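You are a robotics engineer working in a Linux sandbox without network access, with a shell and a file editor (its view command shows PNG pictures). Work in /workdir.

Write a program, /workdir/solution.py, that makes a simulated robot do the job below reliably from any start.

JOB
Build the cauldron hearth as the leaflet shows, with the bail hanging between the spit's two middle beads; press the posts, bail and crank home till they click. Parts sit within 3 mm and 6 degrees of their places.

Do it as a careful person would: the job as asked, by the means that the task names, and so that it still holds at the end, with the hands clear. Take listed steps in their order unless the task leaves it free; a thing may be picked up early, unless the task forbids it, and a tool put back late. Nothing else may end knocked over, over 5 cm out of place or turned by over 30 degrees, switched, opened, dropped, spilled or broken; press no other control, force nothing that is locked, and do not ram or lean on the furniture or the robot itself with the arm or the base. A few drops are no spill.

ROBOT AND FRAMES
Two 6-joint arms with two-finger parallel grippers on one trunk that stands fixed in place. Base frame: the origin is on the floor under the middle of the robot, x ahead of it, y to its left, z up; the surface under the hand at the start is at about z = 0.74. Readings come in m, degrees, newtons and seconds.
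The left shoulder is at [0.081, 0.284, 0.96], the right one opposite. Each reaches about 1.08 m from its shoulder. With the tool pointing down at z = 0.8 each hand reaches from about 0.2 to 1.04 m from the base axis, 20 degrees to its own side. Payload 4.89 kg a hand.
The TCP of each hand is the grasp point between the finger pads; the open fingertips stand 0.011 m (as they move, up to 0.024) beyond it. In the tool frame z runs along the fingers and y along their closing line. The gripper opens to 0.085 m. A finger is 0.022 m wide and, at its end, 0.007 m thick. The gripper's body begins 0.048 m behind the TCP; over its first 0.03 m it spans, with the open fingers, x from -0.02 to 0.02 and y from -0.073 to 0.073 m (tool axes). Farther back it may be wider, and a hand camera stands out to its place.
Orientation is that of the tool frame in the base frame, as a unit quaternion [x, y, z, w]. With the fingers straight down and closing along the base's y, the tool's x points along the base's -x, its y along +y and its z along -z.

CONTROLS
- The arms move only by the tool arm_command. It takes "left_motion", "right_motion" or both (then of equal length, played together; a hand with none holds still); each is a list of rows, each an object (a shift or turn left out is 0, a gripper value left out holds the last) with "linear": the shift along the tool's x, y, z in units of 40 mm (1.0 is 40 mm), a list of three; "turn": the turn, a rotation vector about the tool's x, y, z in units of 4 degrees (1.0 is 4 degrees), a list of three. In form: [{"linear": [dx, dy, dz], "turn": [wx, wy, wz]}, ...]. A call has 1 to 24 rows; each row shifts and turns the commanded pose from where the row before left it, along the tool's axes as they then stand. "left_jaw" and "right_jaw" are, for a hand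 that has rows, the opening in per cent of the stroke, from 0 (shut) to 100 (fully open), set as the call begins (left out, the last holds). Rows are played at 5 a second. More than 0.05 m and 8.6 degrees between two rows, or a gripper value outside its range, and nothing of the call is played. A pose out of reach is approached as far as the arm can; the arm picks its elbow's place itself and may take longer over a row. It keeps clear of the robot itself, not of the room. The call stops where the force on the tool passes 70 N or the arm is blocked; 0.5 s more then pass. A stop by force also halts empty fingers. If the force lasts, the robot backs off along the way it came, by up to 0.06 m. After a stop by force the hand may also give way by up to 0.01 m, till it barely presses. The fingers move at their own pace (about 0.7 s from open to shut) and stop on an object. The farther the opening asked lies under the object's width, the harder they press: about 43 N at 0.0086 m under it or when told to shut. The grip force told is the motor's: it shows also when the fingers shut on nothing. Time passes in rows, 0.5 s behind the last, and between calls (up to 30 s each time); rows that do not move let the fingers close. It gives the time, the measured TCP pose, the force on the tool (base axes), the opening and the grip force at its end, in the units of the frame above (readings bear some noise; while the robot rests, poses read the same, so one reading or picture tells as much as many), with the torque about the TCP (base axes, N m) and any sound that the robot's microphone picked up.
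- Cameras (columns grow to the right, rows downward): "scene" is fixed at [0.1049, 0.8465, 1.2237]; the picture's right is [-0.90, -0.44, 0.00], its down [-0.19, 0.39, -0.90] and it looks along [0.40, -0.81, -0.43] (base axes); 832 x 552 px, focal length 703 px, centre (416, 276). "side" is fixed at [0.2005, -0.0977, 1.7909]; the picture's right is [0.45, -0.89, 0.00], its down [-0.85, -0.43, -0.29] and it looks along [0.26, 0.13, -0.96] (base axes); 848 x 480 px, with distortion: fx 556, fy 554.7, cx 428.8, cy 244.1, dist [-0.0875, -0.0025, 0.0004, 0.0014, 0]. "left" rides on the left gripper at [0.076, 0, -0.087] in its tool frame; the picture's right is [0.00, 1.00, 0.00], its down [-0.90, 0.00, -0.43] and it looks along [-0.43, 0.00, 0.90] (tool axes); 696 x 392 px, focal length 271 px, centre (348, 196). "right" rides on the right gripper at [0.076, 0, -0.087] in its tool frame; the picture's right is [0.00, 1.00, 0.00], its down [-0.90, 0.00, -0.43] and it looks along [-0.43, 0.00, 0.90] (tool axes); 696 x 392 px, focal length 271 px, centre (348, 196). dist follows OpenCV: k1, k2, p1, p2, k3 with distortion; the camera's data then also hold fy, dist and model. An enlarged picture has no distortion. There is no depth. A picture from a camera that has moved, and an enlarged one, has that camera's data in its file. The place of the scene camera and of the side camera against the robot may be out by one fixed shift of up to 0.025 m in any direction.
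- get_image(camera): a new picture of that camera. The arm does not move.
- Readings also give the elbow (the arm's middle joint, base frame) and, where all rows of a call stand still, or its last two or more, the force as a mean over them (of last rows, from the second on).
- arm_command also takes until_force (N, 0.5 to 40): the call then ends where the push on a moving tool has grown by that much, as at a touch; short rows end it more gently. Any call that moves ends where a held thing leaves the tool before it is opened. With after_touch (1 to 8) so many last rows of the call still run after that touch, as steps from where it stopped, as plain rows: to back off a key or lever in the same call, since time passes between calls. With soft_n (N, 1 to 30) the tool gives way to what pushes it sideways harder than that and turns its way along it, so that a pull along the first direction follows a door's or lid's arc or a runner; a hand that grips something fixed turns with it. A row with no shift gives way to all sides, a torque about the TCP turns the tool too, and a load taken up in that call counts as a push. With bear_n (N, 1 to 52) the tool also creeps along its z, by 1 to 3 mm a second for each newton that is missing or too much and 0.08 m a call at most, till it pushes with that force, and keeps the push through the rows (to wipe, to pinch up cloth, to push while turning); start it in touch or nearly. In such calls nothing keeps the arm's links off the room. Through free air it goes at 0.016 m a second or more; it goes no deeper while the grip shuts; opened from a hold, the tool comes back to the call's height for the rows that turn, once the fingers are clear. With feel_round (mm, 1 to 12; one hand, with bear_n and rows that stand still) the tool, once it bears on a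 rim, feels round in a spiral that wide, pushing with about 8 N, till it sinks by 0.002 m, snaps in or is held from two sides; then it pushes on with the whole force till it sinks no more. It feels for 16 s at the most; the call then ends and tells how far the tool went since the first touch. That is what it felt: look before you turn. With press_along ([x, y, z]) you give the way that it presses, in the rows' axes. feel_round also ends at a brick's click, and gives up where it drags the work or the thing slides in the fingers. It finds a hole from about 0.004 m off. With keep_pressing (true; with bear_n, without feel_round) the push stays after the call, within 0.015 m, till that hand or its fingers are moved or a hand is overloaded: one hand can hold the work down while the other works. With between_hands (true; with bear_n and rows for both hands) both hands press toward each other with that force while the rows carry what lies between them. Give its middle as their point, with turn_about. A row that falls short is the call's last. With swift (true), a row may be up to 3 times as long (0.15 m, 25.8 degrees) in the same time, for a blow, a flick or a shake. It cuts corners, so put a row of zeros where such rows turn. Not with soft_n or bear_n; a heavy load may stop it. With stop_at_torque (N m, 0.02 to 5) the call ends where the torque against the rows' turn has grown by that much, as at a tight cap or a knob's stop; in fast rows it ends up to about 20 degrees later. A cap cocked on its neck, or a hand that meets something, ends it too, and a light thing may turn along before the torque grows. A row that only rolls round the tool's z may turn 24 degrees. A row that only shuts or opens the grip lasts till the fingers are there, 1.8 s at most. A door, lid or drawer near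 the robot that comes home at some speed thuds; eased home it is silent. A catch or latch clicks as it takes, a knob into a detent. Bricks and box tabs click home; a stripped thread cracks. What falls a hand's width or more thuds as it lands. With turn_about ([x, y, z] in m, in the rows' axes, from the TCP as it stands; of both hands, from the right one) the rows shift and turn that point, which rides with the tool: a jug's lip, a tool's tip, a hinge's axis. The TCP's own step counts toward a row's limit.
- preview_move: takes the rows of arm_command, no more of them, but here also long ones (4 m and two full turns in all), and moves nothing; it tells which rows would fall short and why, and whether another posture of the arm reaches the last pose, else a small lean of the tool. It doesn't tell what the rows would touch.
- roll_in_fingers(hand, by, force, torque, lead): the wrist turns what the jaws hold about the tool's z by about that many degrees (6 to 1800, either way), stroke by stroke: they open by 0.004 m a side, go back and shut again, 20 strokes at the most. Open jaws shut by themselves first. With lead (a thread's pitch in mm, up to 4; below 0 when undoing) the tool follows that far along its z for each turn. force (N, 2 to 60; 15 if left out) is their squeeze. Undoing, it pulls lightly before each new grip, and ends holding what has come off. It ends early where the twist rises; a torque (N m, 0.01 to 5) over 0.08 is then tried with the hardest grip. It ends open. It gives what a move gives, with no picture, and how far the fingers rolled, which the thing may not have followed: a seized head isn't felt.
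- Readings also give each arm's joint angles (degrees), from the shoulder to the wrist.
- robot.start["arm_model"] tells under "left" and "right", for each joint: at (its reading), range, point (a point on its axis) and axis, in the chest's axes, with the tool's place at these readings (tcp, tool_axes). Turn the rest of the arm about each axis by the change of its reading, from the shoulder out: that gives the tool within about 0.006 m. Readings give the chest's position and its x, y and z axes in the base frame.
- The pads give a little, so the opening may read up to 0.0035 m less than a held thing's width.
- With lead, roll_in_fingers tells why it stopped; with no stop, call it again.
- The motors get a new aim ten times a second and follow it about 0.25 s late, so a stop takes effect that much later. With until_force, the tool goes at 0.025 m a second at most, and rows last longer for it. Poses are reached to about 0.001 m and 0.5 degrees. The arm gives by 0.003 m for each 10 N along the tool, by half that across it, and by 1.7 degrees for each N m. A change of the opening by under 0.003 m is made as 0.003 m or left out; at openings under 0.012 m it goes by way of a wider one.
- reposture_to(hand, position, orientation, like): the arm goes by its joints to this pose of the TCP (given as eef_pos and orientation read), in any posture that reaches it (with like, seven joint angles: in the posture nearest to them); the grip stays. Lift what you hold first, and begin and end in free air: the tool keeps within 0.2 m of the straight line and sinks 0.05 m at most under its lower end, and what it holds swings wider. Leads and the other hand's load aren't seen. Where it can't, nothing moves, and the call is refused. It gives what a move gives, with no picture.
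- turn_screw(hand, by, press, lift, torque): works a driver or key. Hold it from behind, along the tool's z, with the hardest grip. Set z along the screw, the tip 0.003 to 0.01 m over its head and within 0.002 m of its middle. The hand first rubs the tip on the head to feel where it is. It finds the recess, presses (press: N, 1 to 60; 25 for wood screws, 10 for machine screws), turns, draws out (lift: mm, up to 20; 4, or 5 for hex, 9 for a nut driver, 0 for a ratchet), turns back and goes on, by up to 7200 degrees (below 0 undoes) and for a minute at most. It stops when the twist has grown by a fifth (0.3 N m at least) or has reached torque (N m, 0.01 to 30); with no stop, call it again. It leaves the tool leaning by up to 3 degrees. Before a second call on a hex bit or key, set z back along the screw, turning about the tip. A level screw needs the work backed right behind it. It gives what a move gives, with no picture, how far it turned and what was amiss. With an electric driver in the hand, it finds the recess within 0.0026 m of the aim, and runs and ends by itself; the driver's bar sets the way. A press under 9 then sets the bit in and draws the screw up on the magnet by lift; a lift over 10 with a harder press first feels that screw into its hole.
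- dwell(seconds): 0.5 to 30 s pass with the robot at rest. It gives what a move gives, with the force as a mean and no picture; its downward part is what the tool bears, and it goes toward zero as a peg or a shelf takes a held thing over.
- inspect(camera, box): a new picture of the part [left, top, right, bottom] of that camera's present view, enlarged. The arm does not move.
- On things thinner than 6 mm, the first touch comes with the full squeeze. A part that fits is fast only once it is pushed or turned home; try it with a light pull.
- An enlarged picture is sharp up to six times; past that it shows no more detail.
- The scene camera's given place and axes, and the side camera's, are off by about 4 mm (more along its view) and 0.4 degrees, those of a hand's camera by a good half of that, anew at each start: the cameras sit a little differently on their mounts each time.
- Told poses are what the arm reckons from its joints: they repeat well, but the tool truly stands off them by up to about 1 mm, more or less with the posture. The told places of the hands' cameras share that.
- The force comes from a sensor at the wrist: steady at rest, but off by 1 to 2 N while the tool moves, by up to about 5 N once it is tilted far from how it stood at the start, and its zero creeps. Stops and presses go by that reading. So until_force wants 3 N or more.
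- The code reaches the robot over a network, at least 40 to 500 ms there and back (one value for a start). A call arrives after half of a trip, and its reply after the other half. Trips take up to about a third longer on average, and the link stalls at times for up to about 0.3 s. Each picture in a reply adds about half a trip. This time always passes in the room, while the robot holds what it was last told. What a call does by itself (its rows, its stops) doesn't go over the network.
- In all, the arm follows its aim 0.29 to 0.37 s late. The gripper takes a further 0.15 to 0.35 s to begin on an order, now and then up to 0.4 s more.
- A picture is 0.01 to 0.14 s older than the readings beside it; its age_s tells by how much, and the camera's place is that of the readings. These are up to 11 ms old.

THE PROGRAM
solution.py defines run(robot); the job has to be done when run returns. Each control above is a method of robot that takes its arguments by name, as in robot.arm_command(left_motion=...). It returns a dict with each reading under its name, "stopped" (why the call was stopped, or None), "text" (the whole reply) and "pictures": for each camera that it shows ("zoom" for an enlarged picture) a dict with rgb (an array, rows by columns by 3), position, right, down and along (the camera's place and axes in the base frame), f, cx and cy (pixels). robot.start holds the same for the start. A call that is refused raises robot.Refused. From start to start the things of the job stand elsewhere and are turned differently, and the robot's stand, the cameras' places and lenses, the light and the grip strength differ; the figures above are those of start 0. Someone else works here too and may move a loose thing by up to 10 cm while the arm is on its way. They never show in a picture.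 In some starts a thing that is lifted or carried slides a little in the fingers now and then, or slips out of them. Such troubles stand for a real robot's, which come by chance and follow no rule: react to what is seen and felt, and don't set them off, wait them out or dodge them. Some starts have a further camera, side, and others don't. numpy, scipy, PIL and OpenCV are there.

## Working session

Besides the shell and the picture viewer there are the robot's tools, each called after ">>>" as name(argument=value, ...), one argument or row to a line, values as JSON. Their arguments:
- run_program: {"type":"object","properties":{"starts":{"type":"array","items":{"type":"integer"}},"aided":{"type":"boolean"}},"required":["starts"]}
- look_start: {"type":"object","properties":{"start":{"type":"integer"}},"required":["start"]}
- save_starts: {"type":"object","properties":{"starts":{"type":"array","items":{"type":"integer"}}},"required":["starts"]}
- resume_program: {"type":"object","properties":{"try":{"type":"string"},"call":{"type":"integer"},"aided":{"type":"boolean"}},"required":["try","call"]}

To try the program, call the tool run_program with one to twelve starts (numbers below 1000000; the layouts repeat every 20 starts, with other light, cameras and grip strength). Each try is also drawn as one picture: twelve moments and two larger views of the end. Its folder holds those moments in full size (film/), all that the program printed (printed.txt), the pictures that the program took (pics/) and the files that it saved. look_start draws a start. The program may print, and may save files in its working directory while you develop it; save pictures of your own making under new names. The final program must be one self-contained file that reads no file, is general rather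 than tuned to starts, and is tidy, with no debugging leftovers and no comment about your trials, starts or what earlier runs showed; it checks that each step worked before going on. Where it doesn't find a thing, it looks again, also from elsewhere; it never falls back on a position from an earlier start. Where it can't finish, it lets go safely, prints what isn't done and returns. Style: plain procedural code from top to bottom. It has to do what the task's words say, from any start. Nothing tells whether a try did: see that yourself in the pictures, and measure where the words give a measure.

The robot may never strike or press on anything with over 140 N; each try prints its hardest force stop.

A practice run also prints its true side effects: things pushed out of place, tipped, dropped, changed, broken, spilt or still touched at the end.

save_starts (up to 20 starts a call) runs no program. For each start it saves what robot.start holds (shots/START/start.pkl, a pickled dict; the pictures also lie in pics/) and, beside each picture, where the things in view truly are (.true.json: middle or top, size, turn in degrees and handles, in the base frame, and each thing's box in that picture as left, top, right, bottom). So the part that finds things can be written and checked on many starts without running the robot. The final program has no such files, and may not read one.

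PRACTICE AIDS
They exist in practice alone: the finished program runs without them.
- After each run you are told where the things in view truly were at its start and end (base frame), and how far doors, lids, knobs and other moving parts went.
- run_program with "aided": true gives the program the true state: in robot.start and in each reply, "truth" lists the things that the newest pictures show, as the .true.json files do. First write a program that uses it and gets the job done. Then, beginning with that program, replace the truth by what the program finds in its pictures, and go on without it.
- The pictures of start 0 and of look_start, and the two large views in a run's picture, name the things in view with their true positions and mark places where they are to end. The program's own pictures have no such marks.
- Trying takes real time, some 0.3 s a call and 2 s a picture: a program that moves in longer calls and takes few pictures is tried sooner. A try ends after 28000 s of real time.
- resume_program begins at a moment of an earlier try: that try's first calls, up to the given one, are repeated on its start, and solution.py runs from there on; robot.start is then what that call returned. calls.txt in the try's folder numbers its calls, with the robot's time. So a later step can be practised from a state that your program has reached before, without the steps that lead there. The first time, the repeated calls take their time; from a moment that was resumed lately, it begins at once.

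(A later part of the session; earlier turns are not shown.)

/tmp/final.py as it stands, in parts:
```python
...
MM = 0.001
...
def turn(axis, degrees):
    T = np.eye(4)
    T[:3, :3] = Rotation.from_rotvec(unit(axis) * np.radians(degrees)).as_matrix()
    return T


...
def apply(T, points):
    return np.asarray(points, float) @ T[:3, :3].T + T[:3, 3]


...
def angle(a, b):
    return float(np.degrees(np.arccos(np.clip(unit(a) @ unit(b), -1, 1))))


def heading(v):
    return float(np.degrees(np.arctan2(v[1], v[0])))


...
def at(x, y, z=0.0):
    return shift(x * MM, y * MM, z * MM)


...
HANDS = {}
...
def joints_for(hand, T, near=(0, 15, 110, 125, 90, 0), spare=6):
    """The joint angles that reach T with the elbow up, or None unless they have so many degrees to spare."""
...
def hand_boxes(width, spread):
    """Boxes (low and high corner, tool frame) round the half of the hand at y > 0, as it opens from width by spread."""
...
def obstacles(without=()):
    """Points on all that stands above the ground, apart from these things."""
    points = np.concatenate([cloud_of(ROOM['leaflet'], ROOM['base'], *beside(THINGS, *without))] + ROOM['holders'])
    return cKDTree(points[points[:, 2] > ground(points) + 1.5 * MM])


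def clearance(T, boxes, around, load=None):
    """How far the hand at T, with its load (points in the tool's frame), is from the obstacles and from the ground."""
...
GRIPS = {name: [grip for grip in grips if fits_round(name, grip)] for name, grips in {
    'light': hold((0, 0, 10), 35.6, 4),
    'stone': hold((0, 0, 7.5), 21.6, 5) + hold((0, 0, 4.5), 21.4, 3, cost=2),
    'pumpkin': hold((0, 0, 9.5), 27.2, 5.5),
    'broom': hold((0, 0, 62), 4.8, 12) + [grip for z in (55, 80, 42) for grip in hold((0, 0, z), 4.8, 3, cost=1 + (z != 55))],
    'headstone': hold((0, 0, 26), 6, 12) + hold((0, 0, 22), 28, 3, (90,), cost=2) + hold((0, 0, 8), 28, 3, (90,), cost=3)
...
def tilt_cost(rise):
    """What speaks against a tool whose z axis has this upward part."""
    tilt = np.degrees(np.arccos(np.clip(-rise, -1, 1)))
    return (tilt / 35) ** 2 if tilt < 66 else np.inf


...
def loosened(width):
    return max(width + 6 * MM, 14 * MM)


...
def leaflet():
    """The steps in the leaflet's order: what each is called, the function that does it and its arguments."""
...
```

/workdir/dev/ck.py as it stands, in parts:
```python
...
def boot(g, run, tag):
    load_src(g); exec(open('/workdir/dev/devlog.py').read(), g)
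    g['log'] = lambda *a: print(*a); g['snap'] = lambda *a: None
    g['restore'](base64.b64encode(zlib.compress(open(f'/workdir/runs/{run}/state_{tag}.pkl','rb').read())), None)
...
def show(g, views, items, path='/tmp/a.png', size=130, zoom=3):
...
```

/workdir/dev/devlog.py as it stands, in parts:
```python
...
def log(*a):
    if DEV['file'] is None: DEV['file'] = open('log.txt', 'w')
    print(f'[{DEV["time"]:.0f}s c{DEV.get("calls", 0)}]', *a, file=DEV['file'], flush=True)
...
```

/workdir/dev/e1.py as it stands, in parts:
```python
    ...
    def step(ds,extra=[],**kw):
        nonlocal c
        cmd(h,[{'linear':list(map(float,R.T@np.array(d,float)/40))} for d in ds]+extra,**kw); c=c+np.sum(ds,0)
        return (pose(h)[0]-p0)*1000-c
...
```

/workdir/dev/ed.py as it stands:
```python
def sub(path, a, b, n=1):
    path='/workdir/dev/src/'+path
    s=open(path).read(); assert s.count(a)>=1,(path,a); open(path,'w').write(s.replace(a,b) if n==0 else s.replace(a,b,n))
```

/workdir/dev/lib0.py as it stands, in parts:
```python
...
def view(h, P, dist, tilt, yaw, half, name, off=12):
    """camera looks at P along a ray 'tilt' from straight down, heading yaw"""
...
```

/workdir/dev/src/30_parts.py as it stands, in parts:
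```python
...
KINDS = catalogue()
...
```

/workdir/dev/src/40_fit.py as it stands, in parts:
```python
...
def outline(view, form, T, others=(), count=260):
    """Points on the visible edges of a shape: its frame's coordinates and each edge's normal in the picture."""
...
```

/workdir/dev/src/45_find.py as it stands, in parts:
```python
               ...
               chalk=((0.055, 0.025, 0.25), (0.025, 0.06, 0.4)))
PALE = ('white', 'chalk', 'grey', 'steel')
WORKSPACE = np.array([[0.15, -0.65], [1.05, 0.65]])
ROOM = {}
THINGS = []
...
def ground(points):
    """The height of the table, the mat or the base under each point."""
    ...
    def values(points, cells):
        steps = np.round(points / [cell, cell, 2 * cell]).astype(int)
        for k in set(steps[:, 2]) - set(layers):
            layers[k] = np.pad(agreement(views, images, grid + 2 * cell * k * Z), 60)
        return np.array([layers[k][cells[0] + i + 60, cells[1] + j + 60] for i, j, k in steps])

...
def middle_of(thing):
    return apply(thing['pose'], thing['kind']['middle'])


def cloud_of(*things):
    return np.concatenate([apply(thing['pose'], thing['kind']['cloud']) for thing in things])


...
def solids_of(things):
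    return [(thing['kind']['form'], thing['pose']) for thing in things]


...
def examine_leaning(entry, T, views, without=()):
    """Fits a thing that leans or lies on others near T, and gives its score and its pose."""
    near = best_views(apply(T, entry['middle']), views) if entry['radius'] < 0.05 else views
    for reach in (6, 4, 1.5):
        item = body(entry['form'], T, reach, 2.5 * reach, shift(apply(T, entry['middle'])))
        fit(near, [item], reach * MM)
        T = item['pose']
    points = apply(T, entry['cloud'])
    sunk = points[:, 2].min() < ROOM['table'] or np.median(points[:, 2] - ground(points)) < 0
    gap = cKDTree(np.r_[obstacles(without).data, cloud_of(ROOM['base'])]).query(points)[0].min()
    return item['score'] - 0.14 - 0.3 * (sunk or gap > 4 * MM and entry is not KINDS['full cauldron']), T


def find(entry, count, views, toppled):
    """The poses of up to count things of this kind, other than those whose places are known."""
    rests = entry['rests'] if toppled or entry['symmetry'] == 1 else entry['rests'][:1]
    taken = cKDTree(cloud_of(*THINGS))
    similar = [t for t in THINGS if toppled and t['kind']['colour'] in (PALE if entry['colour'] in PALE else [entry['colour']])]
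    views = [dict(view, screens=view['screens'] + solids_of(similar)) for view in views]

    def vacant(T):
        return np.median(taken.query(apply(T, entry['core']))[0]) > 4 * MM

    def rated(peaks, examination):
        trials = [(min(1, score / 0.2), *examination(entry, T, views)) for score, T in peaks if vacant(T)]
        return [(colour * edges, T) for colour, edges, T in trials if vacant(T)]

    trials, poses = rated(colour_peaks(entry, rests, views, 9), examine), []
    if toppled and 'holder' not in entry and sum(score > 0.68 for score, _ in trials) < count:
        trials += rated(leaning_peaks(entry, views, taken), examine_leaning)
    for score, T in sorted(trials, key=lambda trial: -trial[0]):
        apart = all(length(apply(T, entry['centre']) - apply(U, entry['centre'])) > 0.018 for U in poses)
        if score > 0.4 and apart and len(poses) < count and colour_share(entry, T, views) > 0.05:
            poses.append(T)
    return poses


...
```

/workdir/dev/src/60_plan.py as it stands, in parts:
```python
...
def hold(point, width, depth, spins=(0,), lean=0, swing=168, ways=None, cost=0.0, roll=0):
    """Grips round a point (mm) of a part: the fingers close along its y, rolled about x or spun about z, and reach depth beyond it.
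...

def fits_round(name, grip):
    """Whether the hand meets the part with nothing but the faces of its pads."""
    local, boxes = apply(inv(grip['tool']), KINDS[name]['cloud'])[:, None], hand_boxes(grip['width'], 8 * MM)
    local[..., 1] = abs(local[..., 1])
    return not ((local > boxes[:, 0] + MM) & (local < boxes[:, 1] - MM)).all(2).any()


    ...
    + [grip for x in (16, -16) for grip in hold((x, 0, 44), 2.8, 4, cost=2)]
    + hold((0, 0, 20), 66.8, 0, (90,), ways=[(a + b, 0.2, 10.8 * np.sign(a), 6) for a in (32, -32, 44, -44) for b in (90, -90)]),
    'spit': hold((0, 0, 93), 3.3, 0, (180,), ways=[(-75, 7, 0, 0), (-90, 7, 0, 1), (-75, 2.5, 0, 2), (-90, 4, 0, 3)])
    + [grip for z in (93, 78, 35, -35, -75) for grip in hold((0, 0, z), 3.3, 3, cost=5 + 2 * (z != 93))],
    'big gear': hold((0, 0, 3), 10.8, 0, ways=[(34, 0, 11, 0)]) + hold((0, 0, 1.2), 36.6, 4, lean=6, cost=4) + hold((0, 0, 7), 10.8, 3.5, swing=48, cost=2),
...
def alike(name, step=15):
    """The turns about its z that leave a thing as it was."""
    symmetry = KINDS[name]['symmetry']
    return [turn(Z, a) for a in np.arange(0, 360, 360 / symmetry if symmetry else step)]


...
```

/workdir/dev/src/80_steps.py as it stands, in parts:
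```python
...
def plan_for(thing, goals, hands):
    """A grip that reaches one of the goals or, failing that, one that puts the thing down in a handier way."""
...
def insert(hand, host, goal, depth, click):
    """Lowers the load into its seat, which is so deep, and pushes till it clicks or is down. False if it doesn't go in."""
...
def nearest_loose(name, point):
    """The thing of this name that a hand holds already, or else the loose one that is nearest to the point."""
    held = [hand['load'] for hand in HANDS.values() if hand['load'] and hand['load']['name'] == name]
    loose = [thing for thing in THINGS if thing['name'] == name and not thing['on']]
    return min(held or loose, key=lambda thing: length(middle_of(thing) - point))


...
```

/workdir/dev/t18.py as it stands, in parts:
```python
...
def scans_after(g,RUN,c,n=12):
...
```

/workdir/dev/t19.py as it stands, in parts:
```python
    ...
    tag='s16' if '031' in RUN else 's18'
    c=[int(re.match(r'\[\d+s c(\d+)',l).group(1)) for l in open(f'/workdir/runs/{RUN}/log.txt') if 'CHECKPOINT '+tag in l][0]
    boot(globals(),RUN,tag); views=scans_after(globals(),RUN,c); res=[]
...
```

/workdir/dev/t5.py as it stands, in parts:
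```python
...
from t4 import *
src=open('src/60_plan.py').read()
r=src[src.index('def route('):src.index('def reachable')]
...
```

```bash
cd /workdir/dev; cat src/85_spit.py
```

```text
# ---------------------------------------------------------------- the spit and what goes on it

AXLE = frame([0, 0, 0.13165], -Y, Z)
TIP, BUTT, EYE = 108 * MM, -84 * MM, 73.5 * MM
# In mm: where along a hub it is gripped, its width, how far the fingers reach past its axis, and its length.
HUBS = {'big gear': (14.5, 10.8, 8, 10), 'little gear': (14.5, 10.4, 8, 10), 'crank': (11, 14, 5, 14)}


def named(name):
    return next(thing for thing in THINGS if thing['name'] == name)


def stand():
    """The base with its posts."""
    return [ROOM['base']] + [thing for thing in THINGS if thing['name'] == 'post']


def crossing(spit, cauldron):
    """Where along the spit it passes through the bail, or None if it doesn't."""
    T = inv(cauldron['pose']) @ spit['pose']
    z = -T[1, 3] / (T[1, 2] or 1e-9)
    x, _, height = apply(T, [0, 0, z])
    return z if BUTT < z < TIP and abs(x) < 0.032 and 0.03 < height < min(0.1, 0.097 - abs(x)) else None


def way_off(hand):
    """The poses by which a load comes free: straight up, or out of the bail for a spit that has fallen in it."""
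    spit, grip = named('spit'), hand['grip']
    cauldron = named('full cauldron') if hand['load'] is spit else None
    z = crossing(spit, cauldron) if cauldron and not cauldron['on'] else None
    for swing in () if z is None else (0, 20, -20, 40, -40):
        end = BUTT - 0.025 if inv(grip)[2, 3] > z else TIP + 0.025
        along = turn(Z, swing)[:3, :3] @ (spit['pose'][:3, 2] * [1, 1, 0])
        level = frame(apply(cauldron['pose'], [0, 0, EYE]), along, spit['pose'][:3, 0])
        inside, outside = (level @ shift(0, 0, -s) @ inv(grip) for s in (z, end))
        poses, around = between(inside, outside, 0.008), obstacles([spit, cauldron])
        if reachable(hand, poses) and all(min(clearance(T, hand_boxes(hand['width'], 0), around)) > 2 * MM for T in poses):
            height = apply(inv(cauldron['pose']) @ spit['pose'], [0, 0, z])[2]
            over_rim = shift(max(0, 0.053 - height) * cauldron['pose'][:3, 2]) @ hand['aim']
            return line(hand, over_rim, 0.005) + between(over_rim, inside, 0.005, 3) + poses
    return line(hand, at(0, 0, 35) @ hand['aim'], 0.008)


def threading(hand, grip, pose):
    """The spit's pose in the frame of a cauldron at this pose, once the hand has put it through the bail. None if it can't."""
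    boxes, around = hand_boxes(3.3 * MM, 0), obstacles([named('spit'), named('full cauldron')])
    load, ways = apply(grip, KINDS['spit']['cloud']), []
    for side in (1, -1):
        goal = frame([0, 0, EYE], side * Y, Z)
        tools = [pose @ goal @ at(0, 0, z) @ inv(grip) for z in range(0, 106, 15)]
        if min(min(clearance(T, boxes, around, load)) for T in tools) > (3.5 if hand['load'] else 5) * MM:
            joints = [joints_for(hand, T, spare=3 if hand['load'] else 6) for T in tools]
            if all(j is not None for j in joints):
                ways.append((abs(joints[0][5] - hand['joints'][5]), side, goal))
    return min(ways)[2] if ways else None


def make_room(cauldron, grips):
    """Of these hands, each with its grip on the spit, gives one that can thread it. Moves the cauldron if none can."""
    for hand, grip in grips:
        if angle(cauldron['pose'][:3, 2], Z) < 5 and threading(hand, grip, cauldron['pose']) is not None:
            return hand
    for hand, grip in grips:
        places = [P for P in free_places(cauldron, Z, 0) if threading(hand, grip, P) is not None]
        if places:
            put_down(take(cauldron, places, [free for free in HANDS.values() if not free['load']]), places)
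            return hand
    raise Trouble('there is no room to put the spit through the bail')


def hook(hand, cauldron):
    """Puts the held spit through the bail and lifts the cauldron with it."""
    hosts = [cauldron]
    make_room(cauldron, [(hand, hand['grip'])])
    park(other(hand))
    goal = threading(hand, hand['grip'], cauldron['pose'])
    if goal is None:
        raise Trouble('the cauldron does not stand handy for the spit')
    travel(hand, at(0, 0, 35) @ cauldron['pose'] @ goal @ inv(hand['grip']))
    T = measure(hand, hosts, cloud_of(cauldron)) @ goal
    outside = T @ at(0, 0, 100) @ inv(hand['grip'])
    travel(hand, outside)
    try:
        carry(hand, line(hand, T @ inv(hand['grip']), 0.008))
        T = measure(hand, hosts, cloud_of(cauldron)) @ goal @ inv(hand['grip'])
        settle(hand, T)
        carry(hand, line(hand, at(0, 0, 15.6) @ T, 0.002))
        cauldron['on'] = hand['load']
        carry(hand, line(hand, at(0, 0, 22) @ T, 0.002))
        seen = measure(hand, hosts, cloud_of(cauldron))
        if abs((inv(hand['pose'] @ hand['grip']) @ seen @ at(0, 0, 93))[2, 3]) > 3.5 * MM:
            raise Trouble('the bail does not hang between the middle beads')
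    except Trouble:
        sweep(hand, line(hand, raised(hand['aim'], outside[2, 3]), 0.003))
        sweep(hand, line(hand, outside, 0.008))
        move_thing(cauldron, laid(cauldron['kind'], cauldron['pose']))
        cauldron['on'] = None
        raise
    carry(hand, line(hand, at(0, 0, 40) @ T, 0.003))


def hang(spit, cauldron):
    """Lays the spit in the forks with the cauldron on it, and sees that both sit right."""
    base, hands = ROOM['base'], list(HANDS.values())
    goals, idle = [base['pose'] @ AXLE], not any(hand['load'] for hand in hands)
    THINGS[:] = beside(THINGS, *family(cauldron)[1:])
    cauldron.update(name='full cauldron', kind=KINDS['full cauldron'])
    threaded = crossing(spit, cauldron) is not None
    if idle and threaded and cauldron['pose'][2, 3] > base['pose'][2, 3] + 0.035:
        cauldron['on'] = spit
    if idle and not threaded:
        plans = sorted(filter(None, (plan_grip(spit, goals, [hand]) for hand in hands)), key=lambda plan: plan['cost'])
        hands = [make_room(cauldron, [(plan['hand'], inv(plan['tool'])) for plan in plans])] if plans else hands
    hand = take(spit, goals, hands)
    if not cauldron['on']:
        hook(hand, cauldron)
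    T = line_up(hand, stand(), AXLE, 0.016 * Z)
    touch(hand, at(0, 0, 0.5) @ T, 3, MM)
    log('down', tw(T, hand['pose']), DEV['text'])
    let_go(hand, base, base['pose'] @ AXLE, 0.045 * Z)
    hanging = [base['pose'] @ at(0, 0, 42.5) @ spin for spin in alike('full cauldron')]
    move_thing(cauldron, min(hanging, key=lambda P: length(twist_between(P, cauldron['pose']))))
    for thing in (cauldron, spit):
        error = misplacement(hand, thing, stand())
        if error is None or length(error[:3]) > 3 * MM or thing is cauldron and length(error[3:]) > np.radians(6):
            spit['on'] = cauldron['on'] = None
            raise Trouble(f'the {thing["name"]} is not in its place')
    return spit


def push_along(hand, thing, distance, click):
    """Pushes a part so far along the spit or till it clicks, while the other hand holds the spit just behind a bead.

    Gives how far the hand went.
    """
    holder, spit = other(hand), named('spit')['pose']
    out = spit[:3, 2]
    T = shift(-distance * out) @ hand['pose']
    behind = frame(apply(spit, [0, 0, -0.027]), 0.84 * out - Z, -out) @ shift(0, 0, 7 * MM - fingertip(3 * MM))
    travel(holder, at(0, 0, 40) @ behind, loosened(0))
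    if not touch(holder, behind, 6, 4 * MM):
        set_jaw(holder, 0)
    if not 1.8 * MM < holder['width'] < 8 * MM:
        raise Trouble('the spit cannot be held')
    move_both(hand, hand['aim'], holder['aim'])
    start, stay, rest = hand['pose'], holder['pose'], hand['force']
    way = -out * np.sign(distance)
    STATE['clicked'] = False
    for _ in range(40):
        error, drift = (T - hand['pose'])[:3, 3], (stay - holder['pose'])[:3, 3]
        gap, force = (error - drift) @ way, (rest - hand['force']) @ way
        log('  push', round(gap / MM, 1), np.round((error - (error @ out) * out) / MM, 1), np.round(drift / MM, 1), round(force, 1), STATE['clicked'])
        if gap < 0.4 * MM or force > 52 or click and STATE['clicked']:
            break
        step = 0.6 * (error - (error @ out) * out) + min(gap, 2 * MM) * way
        move_both(hand, shift(step) @ hand['aim'], shift(0.6 * drift) @ holder['aim'])
    move_both(hand, shift((hand['pose'] - hand['aim'])[:3, 3]) @ hand['aim'], stay)
    thing['home'] = STATE['clicked'] or force > 52
    set_jaw(holder, loosened(0))
    sweep(holder, line(holder, at(0, 0, 40) @ holder['aim']))
    park(holder)
    return abs(short_of(hand, start, out))


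def start_on(hand, thing, goal, click):
    """Brings a part to the tip of the spit, threads it and pushes it on."""
    base, spit = ROOM['base'], named('spit')
    hosts = stand() + [spit] + [part for part in THINGS if part['on'] is spit and part['name'] in HUBS]
    axle, out, way = inv(base['pose']) @ spit['pose'], spit['pose'][:3, 2], TIP - goal[2, 3]
    goals = [axle @ goal @ turn(Z, a) for a in (range(-45, 46, 15) if click else range(0, 360, 15))]
    take(thing, [base['pose'] @ goal for goal in goals], [hand])
    goal = goals[choose(hand, [base['pose'] @ goal for goal in goals])]
    T = line_up(hand, hosts, goal, (way + 2 * MM) * out)
    outside = hand['aim']
    carry(hand, line(hand, shift((way - 6 * MM) * out) @ T, MM))
    thing.update(on=spit, home=False)
    short = (inv(measure(hand, hosts, round_about(thing['pose'])) @ goal) @ hand['pose'] @ hand['grip'])[2, 3]
    log('threaded', round((way - short) / MM, 1))
    if short > way - 3 * MM or push_along(hand, thing, short + 4 * MM * click, click) < 1.5 * MM:
        sweep(hand, line(hand, shift(0.01 * out) @ outside, 2 * MM))
        thing['on'] = None
        raise Trouble(f'the {thing["name"]} does not go onto the spit')
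    let_go(hand, spit, base['pose'] @ goal, 0.04 * (-hand['aim'][:3, 2] if click else out))


def grip_hub(hand, thing):
    """Grips a part that is on the spit by its hub: a gear from above, the crank along its arm."""
    (along, width, depth, _), pose = np.multiply(HUBS[thing['name']], MM), thing['pose']
    ways = [(pose @ turn(Z, a))[:3, 0] for a in (0, 20, -20)] if thing['name'] == 'crank' else [-Z]
    tools = [frame(apply(pose, [0, 0, along]), way, side * pose[:3, 2]) @ shift(0, 0, depth - fingertip(width))
             for way in ways for side in (1, -1)]
    k = best_of(hand, [(T, -0.045 * T[:3, 2]) for T in tools], hand_boxes(width, 8 * MM), obstacles([thing, named('spit')]))[1]
    if k is None:
        raise Trouble(f'the hub of the {thing["name"]} is out of reach')
    travel(hand, tools[k] @ at(0, 0, -45), width + 8 * MM)
    if not touch(hand, tools[k], 5, 4 * MM):
        set_jaw(hand, 0)
    log('hub', hand['width'], hand['force'])
    if abs(hand['width'] - width) > 2 * MM:
        raise Trouble(f'the hub of the {thing["name"]} cannot be gripped')
    hand.update(load=thing, grip=inv(tools[k]) @ pose, gripping=hand['width'], origin=(thing['kind'], pose))


def push_from_behind(hand, thing, short, click):
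    """Sets the fingers astride the spit behind a part's hub, and pushes it on with their sides."""
    pose, width = thing['pose'], 6 * MM
    place = apply(pose, [0, 0, HUBS[thing['name']][3] * MM + 14 * MM]) + (fingertip(width) - 5 * MM) * Z
    tools = [frame(place, -Z, side * pose[:3, 2]) for side in (1, -1)]
    k = best_of(hand, [(T, 0.045 * Z) for T in tools], hand_boxes(width, 0), obstacles([thing, named('spit')]))[1]
    if k is None:
        raise Trouble(f'the hub of the {thing["name"]} is out of reach')
    travel(hand, at(0, 0, 45) @ tools[k], width)
    if touch(hand, tools[k], 4, 3 * MM):
        raise Trouble(f'the fingers do not come behind the {thing["name"]}')
    push_along(hand, thing, short + 3 * MM + 7 * MM * click, click)
    sweep(hand, line(hand, tools[k]) + between(tools[k], at(0, 0, 45) @ tools[k]))


def look_down(hand):
    """Goes above the spit's long end and finds the base, and how far the spit has shifted along the forks."""
    base, spit = ROOM['base'], named('spit')
    travel(hand, at(0, 0, 65) @ base['pose'] @ shift(apply(AXLE, [0, 0, 0.085])) @ DOWN, 0.07)
    move_thing(spit, base['pose'] @ AXLE)
    error = misplacement(hand, spit, stand())
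    if error is None or length(error[:3]) > 4 * MM:
        raise Trouble('the spit does not lie in the forks')
    move_thing(spit, spit['pose'] @ shift(0, 0, error[:3] @ spit['pose'][:3, 2]))


def on_spit(pose):
    """Whether a part at this pose is on the spit's long end."""
    x, y, z = (inv(named('spit')['pose']) @ pose)[:3, 3]
    return np.hypot(x, y) < 4 * MM and 0.065 < z < TIP


def slide_on(name, seat, click=False):
    """Pushes a part onto the spit, to so many mm from its middle. One that clicks is the crank: its arm is to hang down."""
    hand, spit, thing = HANDS['right'], named('spit'), named(name)
    goal = at(0, 0, seat) @ turn(Z, 180)
    if not thing['on'] and not hand['load'] and on_spit(thing['pose']):
        thing.update(on=spit, home=False, pose=spit['pose'] @ goal)
    if not thing['on']:
        start_on(hand, thing, goal, click)
    changes = [turn(Z, a) for a in range(20, 360, 20)] if click else [at(0, 0, z) for z in (-5, 5, 10, 15, 20, 25)]
    for _ in range(6):
        look_down(hand)
        error = misplacement(hand, thing, [spit], changes)
        if error is None or not on_spit(nudged(thing['pose'], error)):
            thing['on'] = None
            raise Trouble(f'the {name} is not on the spit')
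        seen = inv(spit['pose'] @ goal) @ nudged(thing['pose'], error)
        short, roll = seen[2, 3], heading(seen[:3, 0]) * click
        thing['pose'] = spit['pose'] @ goal @ shift(0, 0, short) @ turn(Z, roll)
        home = thing['home'] and short < 2.5 * MM if click else -2.5 * MM < short < 1.3 * MM
        log('ON SPIT', name, round(short / MM, 1), round(roll, 1), home)
        if home and abs(roll) < 3:
            return thing
        if not home and (short > 0 or click) and abs(roll) < 60:
            push_from_behind(hand, thing, short, click)
            thing['pose'] = spit['pose'] @ goal @ turn(Z, roll)
            continue
        grip_hub(hand, thing)
        if not home and not click:
            push_along(hand, thing, short, click)
        sweep(hand, [spit['pose'] @ turn(Z, -a) @ inv(spit['pose']) @ hand['aim']
                     for a in np.linspace(0, roll, int(abs(roll) / 4) + 2)])
        let_go(hand, spit, spit['pose'] @ goal, -0.04 * hand['aim'][:3, 2])
    raise Trouble(f'the {name} does not come to its place on the spit')
```

```bash
cd /workdir/dev; grep -H "slipped out\|made out in" ../runs/*/log.txt | sed 's#../runs/##; s#/log.txt##; s/TROUBLE the//' | grep -i "spit\|cauld" | cut -c1-150; echo; grep -H "DROP" ../runs/03[01]*/log.txt | grep -i "cauld" | sed 's#../runs/##; s#/log.txt##' | cut -c1-120; echo; for f in ../runs/031*/printed.txt; do echo $f $(grep -c . $f) $(grep -i "FAILED\|built" $f | cut -c1-100); done
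```

```text
031_start28:[1068s c519] DROP full cauldron 16 22 at [-0.03  -0.009  0.156] tilt 90
031_start29:[876s c505] DROP full cauldron 9 26 at [-0.11  -0.078  0.128] tilt 90
031_start30:[975s c515] DROP full cauldron 28 101 at [-0.118 -0.213  0.098] tilt 79
031_start31:[2483s c1281] DROP full cauldron 15 30 at [-0.12  -0.049  0.137] tilt 90
031_start32:[2496s c1156] DROP full cauldron 51 66 at [-0.079 -0.039  0.152] tilt 90
031_start35:[1259s c574] DROP full cauldron 13 82 at [-0.036 -0.206  0.256] tilt 89
031_start37:[895s c506] DROP full cauldron 16 22 at [-0.031 -0.018  0.155] tilt 90
031_start38:[1140s c584] DROP full cauldron 33 37 at [-0.014  0.008  0.161] tilt 90

../runs/031_start28/printed.txt 5 FAILED spit with the cauldron not to be seen: full cauldron
../runs/031_start29/printed.txt 4 FAILED spit with the cauldron not to be seen: full cauldron
../runs/031_start30/printed.txt 6
../runs/031_start31/printed.txt 15 FAILED stone the stone is not to be made out in the fingers FAILED spit with the cauldron not to be seen: full cauldron
../runs/031_start32/printed.txt 9 FAILED spit with the cauldron dropped on purpose
../runs/031_start33/printed.txt 2
../runs/031_start34/printed.txt 6 FAILED little gear there is no grip for the little gear
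../runs/031_start35/printed.txt 6
../runs/031_start37/printed.txt 5 FAILED spit with the cauldron the full cauldron is not where it was
../runs/031_start38/printed.txt 6 FAILED spit with the cauldron not to be seen: full cauldron
../runs/031_start43/printed.txt 4 FAILED spit with the cauldron not to be seen: spit
../runs/031_start47/printed.txt 5 FAILED crank the base is not where it was
```

```bash
cd /workdir/dev; grep -H -B3 -i "STOP.*left the\|STOP.*held thing" ../runs/0[0-2]*/log.txt ../runs/03[0-3]*/log.txt | grep -A3 "grip spit" | sed 's#../runs/##; s#/log.txt##' | cut -c1-140 | head -60
```

```text
022_start14-[987s c577] grip spit left cost 1.17 tilt 16 [ 0.307 -0.078  0.778]
022_start14-[994s c581] closed 0.0031 [-0.71 -0.25  0.64] [ 0.339 -0.025 -0.29 ]
022_start14:[995s c582]    STOP stopped in row 6 (left hand): the held thing left the tool; the commanded pose is now the measured one
022_start14:[995s c582] TROUBLE the left hand was stopped: stopped in row 6 (left hand): the held thing left the tool; the commanded pose is
--
025_start10-[798s c466] grip spit left cost 1.26 tilt 15 [ 0.431 -0.142  0.778] in part [-0.966  0.    -0.259] 0.0033
025_start10-[804s c470] closed 0.0028 [ 0.   -0.87 -0.14] [-0.195  0.581 -0.46 ]
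025_start10:[806s c471]    STOP stopped in row 7 (left hand): the held thing left the tool; the commanded pose is now the measured one
025_start10:[806s c471] TROUBLE the left hand was stopped: stopped in row 7 (left hand): the held thing left the tool; the commanded pose is
--
025_start14-[889s c511] grip spit left cost 1.15 tilt 15 [ 0.306 -0.078  0.778] in part [-0.966  0.    -0.259] 0.0033
025_start14-[895s c515] closed 0.0027 [-0.49 -0.17  0.32] [ 0.057 -0.263 -0.038]
025_start14:[897s c516]    STOP stopped in row 7 (left hand): the held thing left the tool; the commanded pose is now the measured one
025_start14:[897s c516] TROUBLE the left hand was stopped: stopped in row 7 (left hand): the held thing left the tool; the commanded pose is
--
030_start17-[1394s c757] grip spit left cost 1.29 tilt 15 [0.53  0.473 0.768] in part [-0.966  0.    -0.259] 0.0033
030_start17-[1401s c761] floor [-0.5 -0.1 -0.9  0.1 -0.1 -0. ] [-1.6  0.5  1.6]
030_start17-[1404s c763] closed 0.0031 37.6 [-1.59  0.43  1.4 ] [-0.546 -0.102 -0.875]
030_start17:[1405s c764]    STOP stopped in row 7 (left hand): the held thing left the tool; the commanded pose is now the measured one
--
030_start25-[1248s c683] grip spit left cost 9.33 tilt 3 [0.549 0.361 0.766] in part [-0.995  0.     0.105] 0.0033
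030_start25-[1255s c687] floor [ 0.2 -0.4 -1.3 -0.4  0.1  0.1] [-1.1  0.   0.7]
030_start25-[1257s c689] closed 0.0032 28.5 [-0.68 -0.16  0.72] [ 0.19  -0.253 -1.27 ]
030_start25:[1270s c692]    STOP heard: thud, thud / stopped in row 16 (left hand): the held thing left the tool; the commanded pose is now 
--
031_start37-[1336s c691] grip spit right cost 9.01 tilt 2 [ 0.432 -0.038  0.772] in part [-0.995  0.     0.105] 0.0033
031_start37-[1343s c695] closed 0.0033 33.7 [-1.23  0.2   0.  ] [-0.26   0.076 -0.064]
031_start37:[1346s c696]    STOP stopped in row 11 (right hand): the held thing left the tool; the commanded pose is now the measured one
031_start37:[1346s c696] TROUBLE the right hand was stopped: stopped in row 11 (right hand): the held thing left the tool; the commanded pos
```

```bash
cd /workdir/dev; cat mks mkr eR.py; for r in 42 44 46 52 54; do echo == $r; grep -A400 "STEP bail" ../runs/033_start$r/log.txt | grep -i "bail\|TROUBLE\|CHECK" | cut -c1-150 | head -9; done
```

```text
#!/bin/bash
# mks RUN TAG FIRST [LAST]: resume build that does the steps FIRST..LAST
cd /workdir/dev; echo "FIRST, LAST = $3, ${4:-None}" > /tmp/fl.py; ./mkr $1 $2 "/tmp/fl.py eR.py"
#!/bin/bash
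# mkr RUN TAG main.py : build with the state blob embedded
cd /workdir/dev
python3 - "$1" "$2" > /tmp/blob.py <<'P'
import sys,zlib,base64
b=open(f'/workdir/runs/{sys.argv[1]}/state_{sys.argv[2]}.pkl','rb').read()
print('BLOB = '+repr(base64.b64encode(zlib.compress(b,9)).decode()))
P
./mk /tmp/blob.py $3; grep "CHECKPOINT $2\$" ../runs/$1/log.txt; ls -la ../solution.py | cut -c20-45
def run(robot):
    DEV['raw'] = True
    restore(BLOB, Counted(robot))
    try:
        steps = leaflet()[FIRST:LAST]
        for k, step in enumerate(steps):
            log('STEP', step[0])
            attempt(*step[1:])
            checkpoint(f's{FIRST + k + 1}')
        for hand in HANDS.values(): get_clear(hand, False)
    except Exception:
        log(traceback.format_exc()); print(traceback.format_exc()[-200:])
== 42
[1040s c556] STEP bail
[1051s c562] refit bail 0.63 0.48 moved [ 1.358 -0.723 -0.007] tilt 0.6 1 
[1056s c565] grip bail right cost 0.38 tilt 1 [ 0.671 -0.181  0.816] in part [ 0.  0. -1.] 0.0028
[1068s c572] DROP bail 9 21 at [ 0.02  -0.205  0.069] tilt 0
[1073s c575] TROUBLE dropped on purpose ['attempt', 'fit_in', 'insert', 'line_up', 'travel']
[1119s c608] refit bail 0.43 0.09 moved [-0.875  0.636 -0.006] tilt 0.0 1 
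[1119s c608] found bail [0.539 0.112 0.789] 129
[1119s c608] TROUBLE there is no grip for the bail ['attempt', 'fit_in', 'take', 'plan_for']
[1188s c638] refit bail 0.63 0.81 moved [ 0.273 -0.613 -0.562] tilt 130.5 20 LEANS
== 44
[1835s c847] STEP bail
[1858s c856] refit bail 0.66 0.52 moved [ 0.137 -1.589  0.044] tilt 0.6 1 
[1860s c857] grip bail right cost 0.44 tilt 1 [ 0.605 -0.352  0.816] in part [ 0.  0. -1.] 0.0028
[1874s c864] DROP bail 15 21 at [-0.017 -0.182  0.082] tilt 0
[1879s c867] TROUBLE dropped on purpose ['attempt', 'fit_in', 'insert', 'line_up', 'travel']
[1929s c902] refit bail 0.5 0.1 moved [ 0.717  1.962 -0.056] tilt 0.1 1 
[1929s c902] found bail [ 0.577 -0.34   0.747] 90
[1929s c902] TROUBLE there is no grip for the bail ['attempt', 'fit_in', 'take', 'plan_for']
[1989s c932] refit bail 0.81 0.36 moved [-0.052 -0.181 -0.005] tilt 90.1 1 
== 46
[1516s c679] STEP bail
[1525s c683] refit bail 0.65 0.51 moved [ 0.042 -0.818  0.025] tilt 0.7 1 
[1528s c684] grip bail right cost 0.25 tilt 1 [ 0.654 -0.152  0.817] in part [ 0.  0. -1.] 0.0028
[1541s c691] DROP bail 1 11 at [ 0.057 -0.232  0.055] tilt 1
[1546s c694] TROUBLE dropped on purpose ['attempt', 'fit_in', 'insert', 'line_up', 'travel']
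[1604s c728] refit bail 0.51 0.07 moved [ 0.589  1.064 -0.025] tilt 0.0 1 
[1604s c728] found bail [ 0.641 -0.151  0.748] 90
[1604s c728] TROUBLE there is no grip for the bail ['attempt', 'fit_in', 'take', 'plan_for']
[1676s c758] refit bail 0.79 0.54 moved [-0.89   0.342  0.026] tilt 89.9 1 
== 52
[1465s c665] STEP bail
[1474s c669] refit bail 0.66 0.62 moved [0.271 0.601 0.007] tilt 0.5 1 
[1477s c670] grip bail right cost 0.36 tilt 0 [ 0.645 -0.275  0.817] in part [ 0.  0. -1.] 0.0028
[1490s c677] DROP bail 2 14 at [ 0.086 -0.189  0.057] tilt 0
[1494s c680] TROUBLE dropped on purpose ['attempt', 'fit_in', 'insert', 'line_up', 'travel']
[1550s c713] refit bail 0.49 0.1 moved [-0.904 -0.402 -0.027] tilt 0.0 1 
[1550s c713] found bail [ 0.623 -0.346  0.758] 92
[1550s c713] TROUBLE there is no grip for the bail ['attempt', 'fit_in', 'take', 'plan_for']
[1626s c743] refit bail 0.7 0.67 moved [-0.217  0.067  0.355] tilt 92.0 2 LEANS
== 54
[2693s c1444] STEP bail
[2703s c1450] refit bail 0.62 0.48 moved [ 0.452 -1.372 -0.04 ] tilt 1.0 1 
[2705s c1451] grip bail right cost 0.42 tilt 1 [ 0.514 -0.229  0.817] in part [ 0.  0. -1.] 0.0028
[2716s c1458] DROP bail 3 10 at [ 0.017 -0.209  0.07 ] tilt 1
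[2720s c1461] TROUBLE dropped on purpose ['attempt', 'fit_in', 'insert', 'line_up', 'travel']
[2769s c1497] refit bail 0.47 0.08 moved [-1.539  1.212  0.03 ] tilt 0.2 1 
[2769s c1497] found bail [0.374 0.038 0.77 ] 38
[2811s c1505] refit bail 0.23 0.21 moved [ 2.374 -7.751 -8.72 ] tilt 36.1 20 LEANS
[2811s c1505] TROUBLE the bail is not where it was ['attempt', 'fit_in', 'take']
```

```bash
cd /workdir/dev; export OMP_NUM_THREADS=1 OPENBLAS_NUM_THREADS=1; cat > /tmp/e.py <<'EOF'
import sys; sys.path.insert(0,'/workdir/dev')
from ed import *
sub('60_plan.py', '''def fits_round(name, grip):''', '''def round_wire(point, slope):
    """Grips from all sides on one leg of the bail, which leans by so many degrees at this point."""
    ways = [(lean + a, depth, 0, 10 + abs(a) / 20 - depth / 3) for lean in (90, -90) for a in (0, 20, -20) for depth in (0.2, 3)]
    return [dict(grip, tool=at(*point) @ turn(Y, slope) @ grip['tool'])
            for grip in hold((0, 0, 0), 2.8, 0, range(0, 180, 30), ways=ways)]


def fits_round(name, grip):''')
sub('60_plan.py', '''for a in (32, -32, 44, -44) for b in (90, -90)]),
''', '''for a in (32, -32, 44, -44) for b in (90, -90)])
    + round_wire((32, 0, 4), 0) + round_wire((32, 0, 14), 0) + round_wire((16, 0, 43.9), -41),
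''')
EOF
python3 /tmp/e.py; cat > t23.py <<'EOF'
from t18 import *
g=globals()
for RUN in sys.argv[2:]:
    name=sys.argv[1]
    tag=[m for m in re.findall(r'FAILED '+name+r' .*\n.*CHECKPOINT (f\d+)',open(f'/workdir/runs/{RUN}/log.txt').read())][0]
    boot(g,RUN,tag)
    thing=nearest_loose(name,Z); step=leaflet()[int(tag[1:])-1]
    t0=time.time()
    try:
        goals=[step[3]['pose']@step[4]@s for s in alike(name)]
        p=plan_for(thing,goals,list(HANDS.values())); print(RUN,tag,middle_of(thing),p['hand']['name'],round(p['cost'],1),p['goals'] is goals,p['tool'][:3,3],p['tool'][:3,2],round(angle(p['pose'][:3,2],-Z)),round(time.time()-t0))
    except Trouble as e: print(RUN,tag,e,round(time.time()-t0))
EOF
python3 t23.py bail 033_start42 033_start44 033_start46 033_start52
```

```text
033_start42 f14 there is no grip for the bail 2
033_start44 f14 there is no grip for the bail 4
033_start46 f14 [ 0.61  -0.146  0.748] right 9.6 False [0.   0.02 0.02] [-0.    -0.848  0.53 ] 32 4
033_start52 f14 [ 0.65  -0.33   0.757] right 10.2 False [0.032 0.021 0.004] [-0. -1. -0.] 16 3
```

```bash
cd /workdir/dev; export OMP_NUM_THREADS=1 OPENBLAS_NUM_THREADS=1; cat > t24.py <<'EOF'
from t18 import *
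g=globals()
rows=[]
for RUN,c in (('033_start42',610),('033_start44',904)):
    boot(g,RUN,'f14'); thing=nearest_loose('bail',Z)
    views=scans_after(g,RUN,c)
    show(g,views,[(thing['kind'],thing['pose'])],'/tmp/b.png',size=150,zoom=2); rows.append(cv2.imread('/tmp/b.png'))
    around=obstacles([thing]); res=[]
    for gr in GRIPS['bail']:
        for s in alike('bail'):
            T=thing['pose']@s@gr['tool']
            if tilt_cost(T[2,2])<np.inf:
                cl=clearance(T,hand_boxes(gr['width'],loosened(gr['width']+4*MM)-gr['width']),around)
                res.append((min(cl),np.round(np.array(cl)/MM,1),round(gr['cost'],1),round(angle(T[:3,2],-Z)),gr['tool'][:3,3], [joints_for(h,T) is not None for h in HANDS.values()]))
    res.sort(key=lambda r:-r[0]); print(RUN,thing['pose'][:3,:],len(res))
    for r in res[:5]: print(*r[1:])
cv2.imwrite('/tmp/a.png',np.vstack(rows))
EOF
python3 t24.py
```

```text
033_start42 [[-0.162 -0.982  0.101  0.539]
 [-0.729  0.05  -0.683  0.109]
 [ 0.665 -0.185 -0.723  0.789]] 912
[30. 42.] 10.9 45 [ 0.052  0.011 -0.004] [True, True]
[30. 40.] 10.0 45 [ 0.049  0.01  -0.003] [True, True]
[25.2 34.8] 10.9 45 [0.052 0.011 0.006] [True, True]
[23.6 32.8] 10.0 45 [0.049 0.01  0.007] [True, True]
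[ 8.2 19.5] 9.9 61 [0.053 0.012 0.004] [True, True]
033_start44 [[-0.576  0.001  0.818  0.577]
 [ 0.818  0.001  0.576 -0.34 ]
 [ 0.     1.    -0.002  0.747]] 394
[0.  1.1] 6.0 32 [0.   0.02 0.02] [False, True]
[0.  1.1] 6.0 32 [-0.   -0.02  0.02] [False, True]
[0.  1.1] 6.0 32 [0.   0.02 0.02] [False, True]
[0.  1.1] 6.0 32 [-0.   -0.02  0.02] [False, True]
[0.  1.1] 6.0 44 [0.    0.02  0.016] [False, True]
```

View /tmp/a.png

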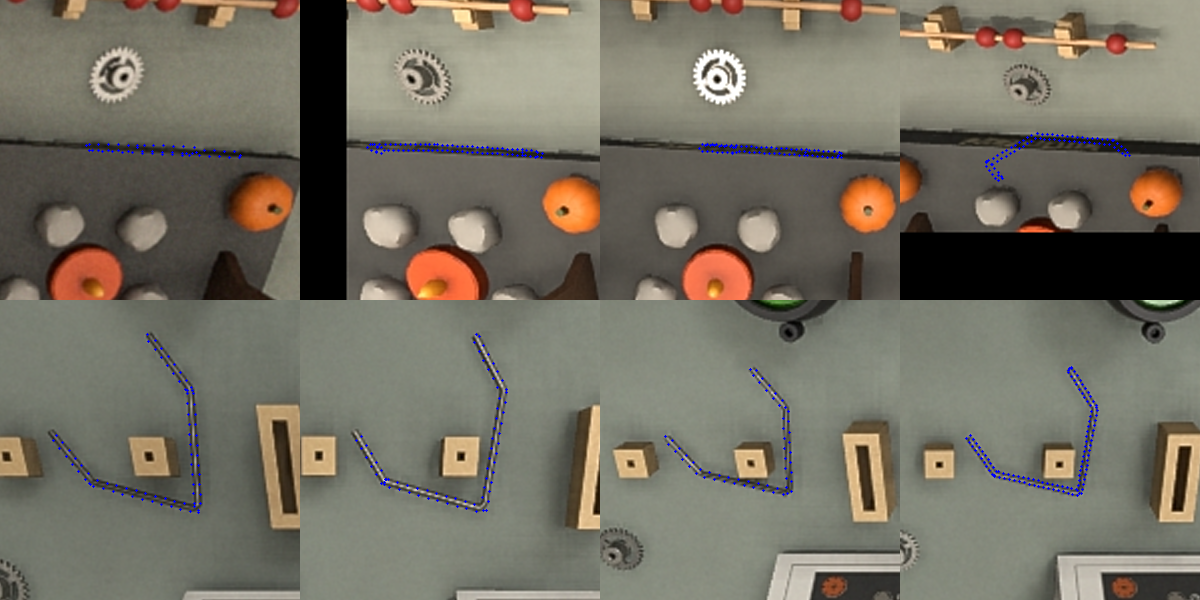

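```bash
cd /workdir/dev; export OMP_NUM_THREADS=1 OPENBLAS_NUM_THREADS=1; cat > /tmp/e.py <<'EOF'
import sys; sys.path.insert(0,'/workdir/dev')
from ed import *
sub('60_plan.py', "hold((0, 0, 0), 2.8, 0, range(0, 180, 30), ways=ways)]", "hold((0, 0, 0), 2.8, 0, range(0, 360, 30), ways=ways)]")
sub('45_find.py', """    gap = cKDTree(np.r_[obstacles(without).data, cloud_of(ROOM['base'])]).query(points)[0].min()
    return item['score'] - 0.14 - 0.3 * (sunk or gap > 4 * MM and entry is not KINDS['full cauldron']), T
""", """    touching = cKDTree(np.r_[obstacles(without).data, cloud_of(ROOM['base'])]).query(points)[0] < 4 * MM
    feet = np.float32(points[touching | (points[:, 2] < ground(points) + 3 * MM), :2] / MM)
    borne = touching.any() and cv2.pointPolygonTest(cv2.convexHull(feet), tuple(apply(T, entry['centre'])[:2] / MM), True) > -8
    return item['score'] - 0.14 - 0.3 * (sunk or not borne and entry is not KINDS['full cauldron']), T
""")
EOF
python3 /tmp/e.py; python3 t23.py bail 033_start44 & python3 t21.py 033_start42 s13 576 bail "[0.62,-0.08,0.77]" /tmp/a.png > /tmp/o1.txt 2>&1; wait; awk '$0~/edges 0.[3-9]/' /tmp/o1.txt | head -12; python3 - <<'EOF'
from ck import *
boot(globals(),'033_start42','s13'); print([(t['name'],middle_of(t)) for t in THINGS if t['name'] in('cauldron','bail')], ROOM['base']['pose'][:3,3])
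EOF
grep -i "bail" ../runs/033_start42/*.txt | grep -v log.txt | head -5 | cut -c1-200
```

```text
033_start44 f14 there is no grip for the bail 7
lean 0.55 [0.531 0.062 0.778] edges 0.35 share 0.58 125 True
lean 0.53 [0.515 0.121 0.908] edges 0.47 share 0.93 162 True
lean 0.54 [0.538 0.061 0.778] edges 0.59 share 0.56 129 True
lean 0.5 [0.534 0.013 0.783] edges 0.46 share 0.75 128 True
lean 0.5 [0.538 0.083 0.781] edges 0.56 share 0.68 133 True
lean 0.5 [0.52  0.121 0.887] edges 0.46 share 0.9 32 True
lean 0.53 [0.531 0.061 0.777] edges 0.36 share 0.6 127 True
lean 0.48 [ 0.535 -0.001  0.774] edges 0.39 share 0.63 161 True
lean 0.47 [0.54  0.133 0.784] edges 0.46 share 0.73 128 True
lean 0.49 [0.532 0.079 0.78 ] edges 0.37 share 0.54 126 True
lean 0.45 [0.532 0.047 0.772] edges 0.38 share 0.59 138 True
lean 0.46 [0.54  0.108 0.782] edges 0.52 share 0.72 128 True
[('cauldron', array([ 0.568, -0.106,  0.769])), ('bail', array([ 0.669, -0.181,  0.778]))] [0.609 0.068 0.762]
../runs/033_start42/printed.txt:Trying again, as there is no grip for the bail.
../runs/033_start42/printed.txt:Trying again, as there is no grip for the bail.
../runs/033_start42/printed.txt:Trying again, as there is no grip for the bail.
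../runs/033_start42/printed.txt:FAILED bail there is no grip for the bail
```

```bash
cd /workdir/dev; export OMP_NUM_THREADS=1 OPENBLAS_NUM_THREADS=1; cat > /tmp/e.py <<'EOF'
import sys; sys.path.insert(0,'/workdir/dev')
from ed import *
sub('45_find.py', """    similar = [t for t in THINGS if toppled and t['kind']['colour'] in (PALE if entry['colour'] in PALE else [entry['colour']])]
    views = [dict(view, screens=view['screens'] + solids_of(similar)) for view in views]
""", """    views = [dict(view, screens=view['screens'] + solids_of(lookalikes(entry) if toppled else [])) for view in views]
""")
sub('45_find.py', """def find(entry, count""", """def lookalikes(entry):
    \"\"\"The things that can be taken for a part of this kind, by their colour or by their dark outline.\"\"\"
    colours = next((group for group in SIMILAR if entry['colour'] in group), [entry['colour']])
    return [thing for thing in THINGS + [ROOM['base']] if thing['kind']['colour'] in colours]


def find(entry, count""")
sub('45_find.py', "PALE = ('white', 'chalk', 'grey', 'steel')", "SIMILAR = (('white', 'chalk', 'grey', 'steel'), ('brown', 'bark'), ('wire', 'slate', 'brown', 'bark', 'black', 'straw'))")
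EOF
python3 /tmp/e.py; sed -i 's/^similar = .*/similar=lookalikes(entry)/' t21.py; python3 t21.py 033_start42 s13 576 bail "[0.59,-0.11,0.77]" /tmp/a.png > /tmp/o1.txt 2>&1; awk '$0~/edges 0.[3-9]/' /tmp/o1.txt | head -12; cat > t24.py <<'EOF'
from t18 import *
g=globals()
boot(g,'033_start44','f14'); thing=nearest_loose('bail',Z)
around=obstacles([thing])
for gr in GRIPS['bail']:
    for s in alike('bail'):
        T=thing['pose']@s@gr['tool']
        if angle(T[:3,2],-Z)<3 and gr['cost']>9.5:
            b=hand_boxes(gr['width'],loosened(gr['width']+4*MM)-gr['width'])
            print(T[:3,3],round(heading(T[:3,0])),[round(clearance(T,b[k:k+1],around)[0]/MM) for k in range(8)],round(clearance(T,b,around)[1]/MM,1))
print(ROOM['leaflet']['pose'][:3])
EOF
python3 t24.py
```

```text
[ 0.562 -0.312  0.771] 35 [20, 17, 0, 0, 16, 30, 30, 30] 1.2
[ 0.599 -0.364  0.771] -145 [0, 0, 20, 20, 30, 30, 30, 30] 1.2
[ 0.599 -0.364  0.771] 35 [0, 0, 20, 20, 30, 30, 15, 30] 1.2
[ 0.562 -0.312  0.771] -145 [20, 17, 0, 0, 16, 30, 30, 30] 1.2
[ 0.57  -0.306  0.771] 35 [11, 9, 0, 1, 20, 30, 30, 30] 1.2
[ 0.607 -0.358  0.771] -145 [0, 0, 20, 23, 30, 30, 30, 30] 1.2
[ 0.607 -0.358  0.771] 35 [0, 0, 20, 23, 30, 30, 7, 30] 1.2
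[ 0.57  -0.306  0.771] -145 [11, 9, 0, 1, 20, 30, 30, 30] 1.2
[ 0.604 -0.302  0.771] -6 [0, 0, 10, 24, 30, 30, 4, 30] 1.2
[ 0.622 -0.328  0.771] -104 [0, 0, 12, 3, 22, 30, 30, 30] 1.1
[ 0.622 -0.328  0.771] 76 [0, 0, 12, 3, 22, 30, 30, 30] 1.1
[ 0.604 -0.302  0.771] 174 [0, 0, 10, 24, 30, 30, 30, 30] 1.2
[[ 1.     0.001 -0.001  0.661]
 [-0.001  1.    -0.    -0.106]
 [ 0.001  0.     1.     0.749]]
```

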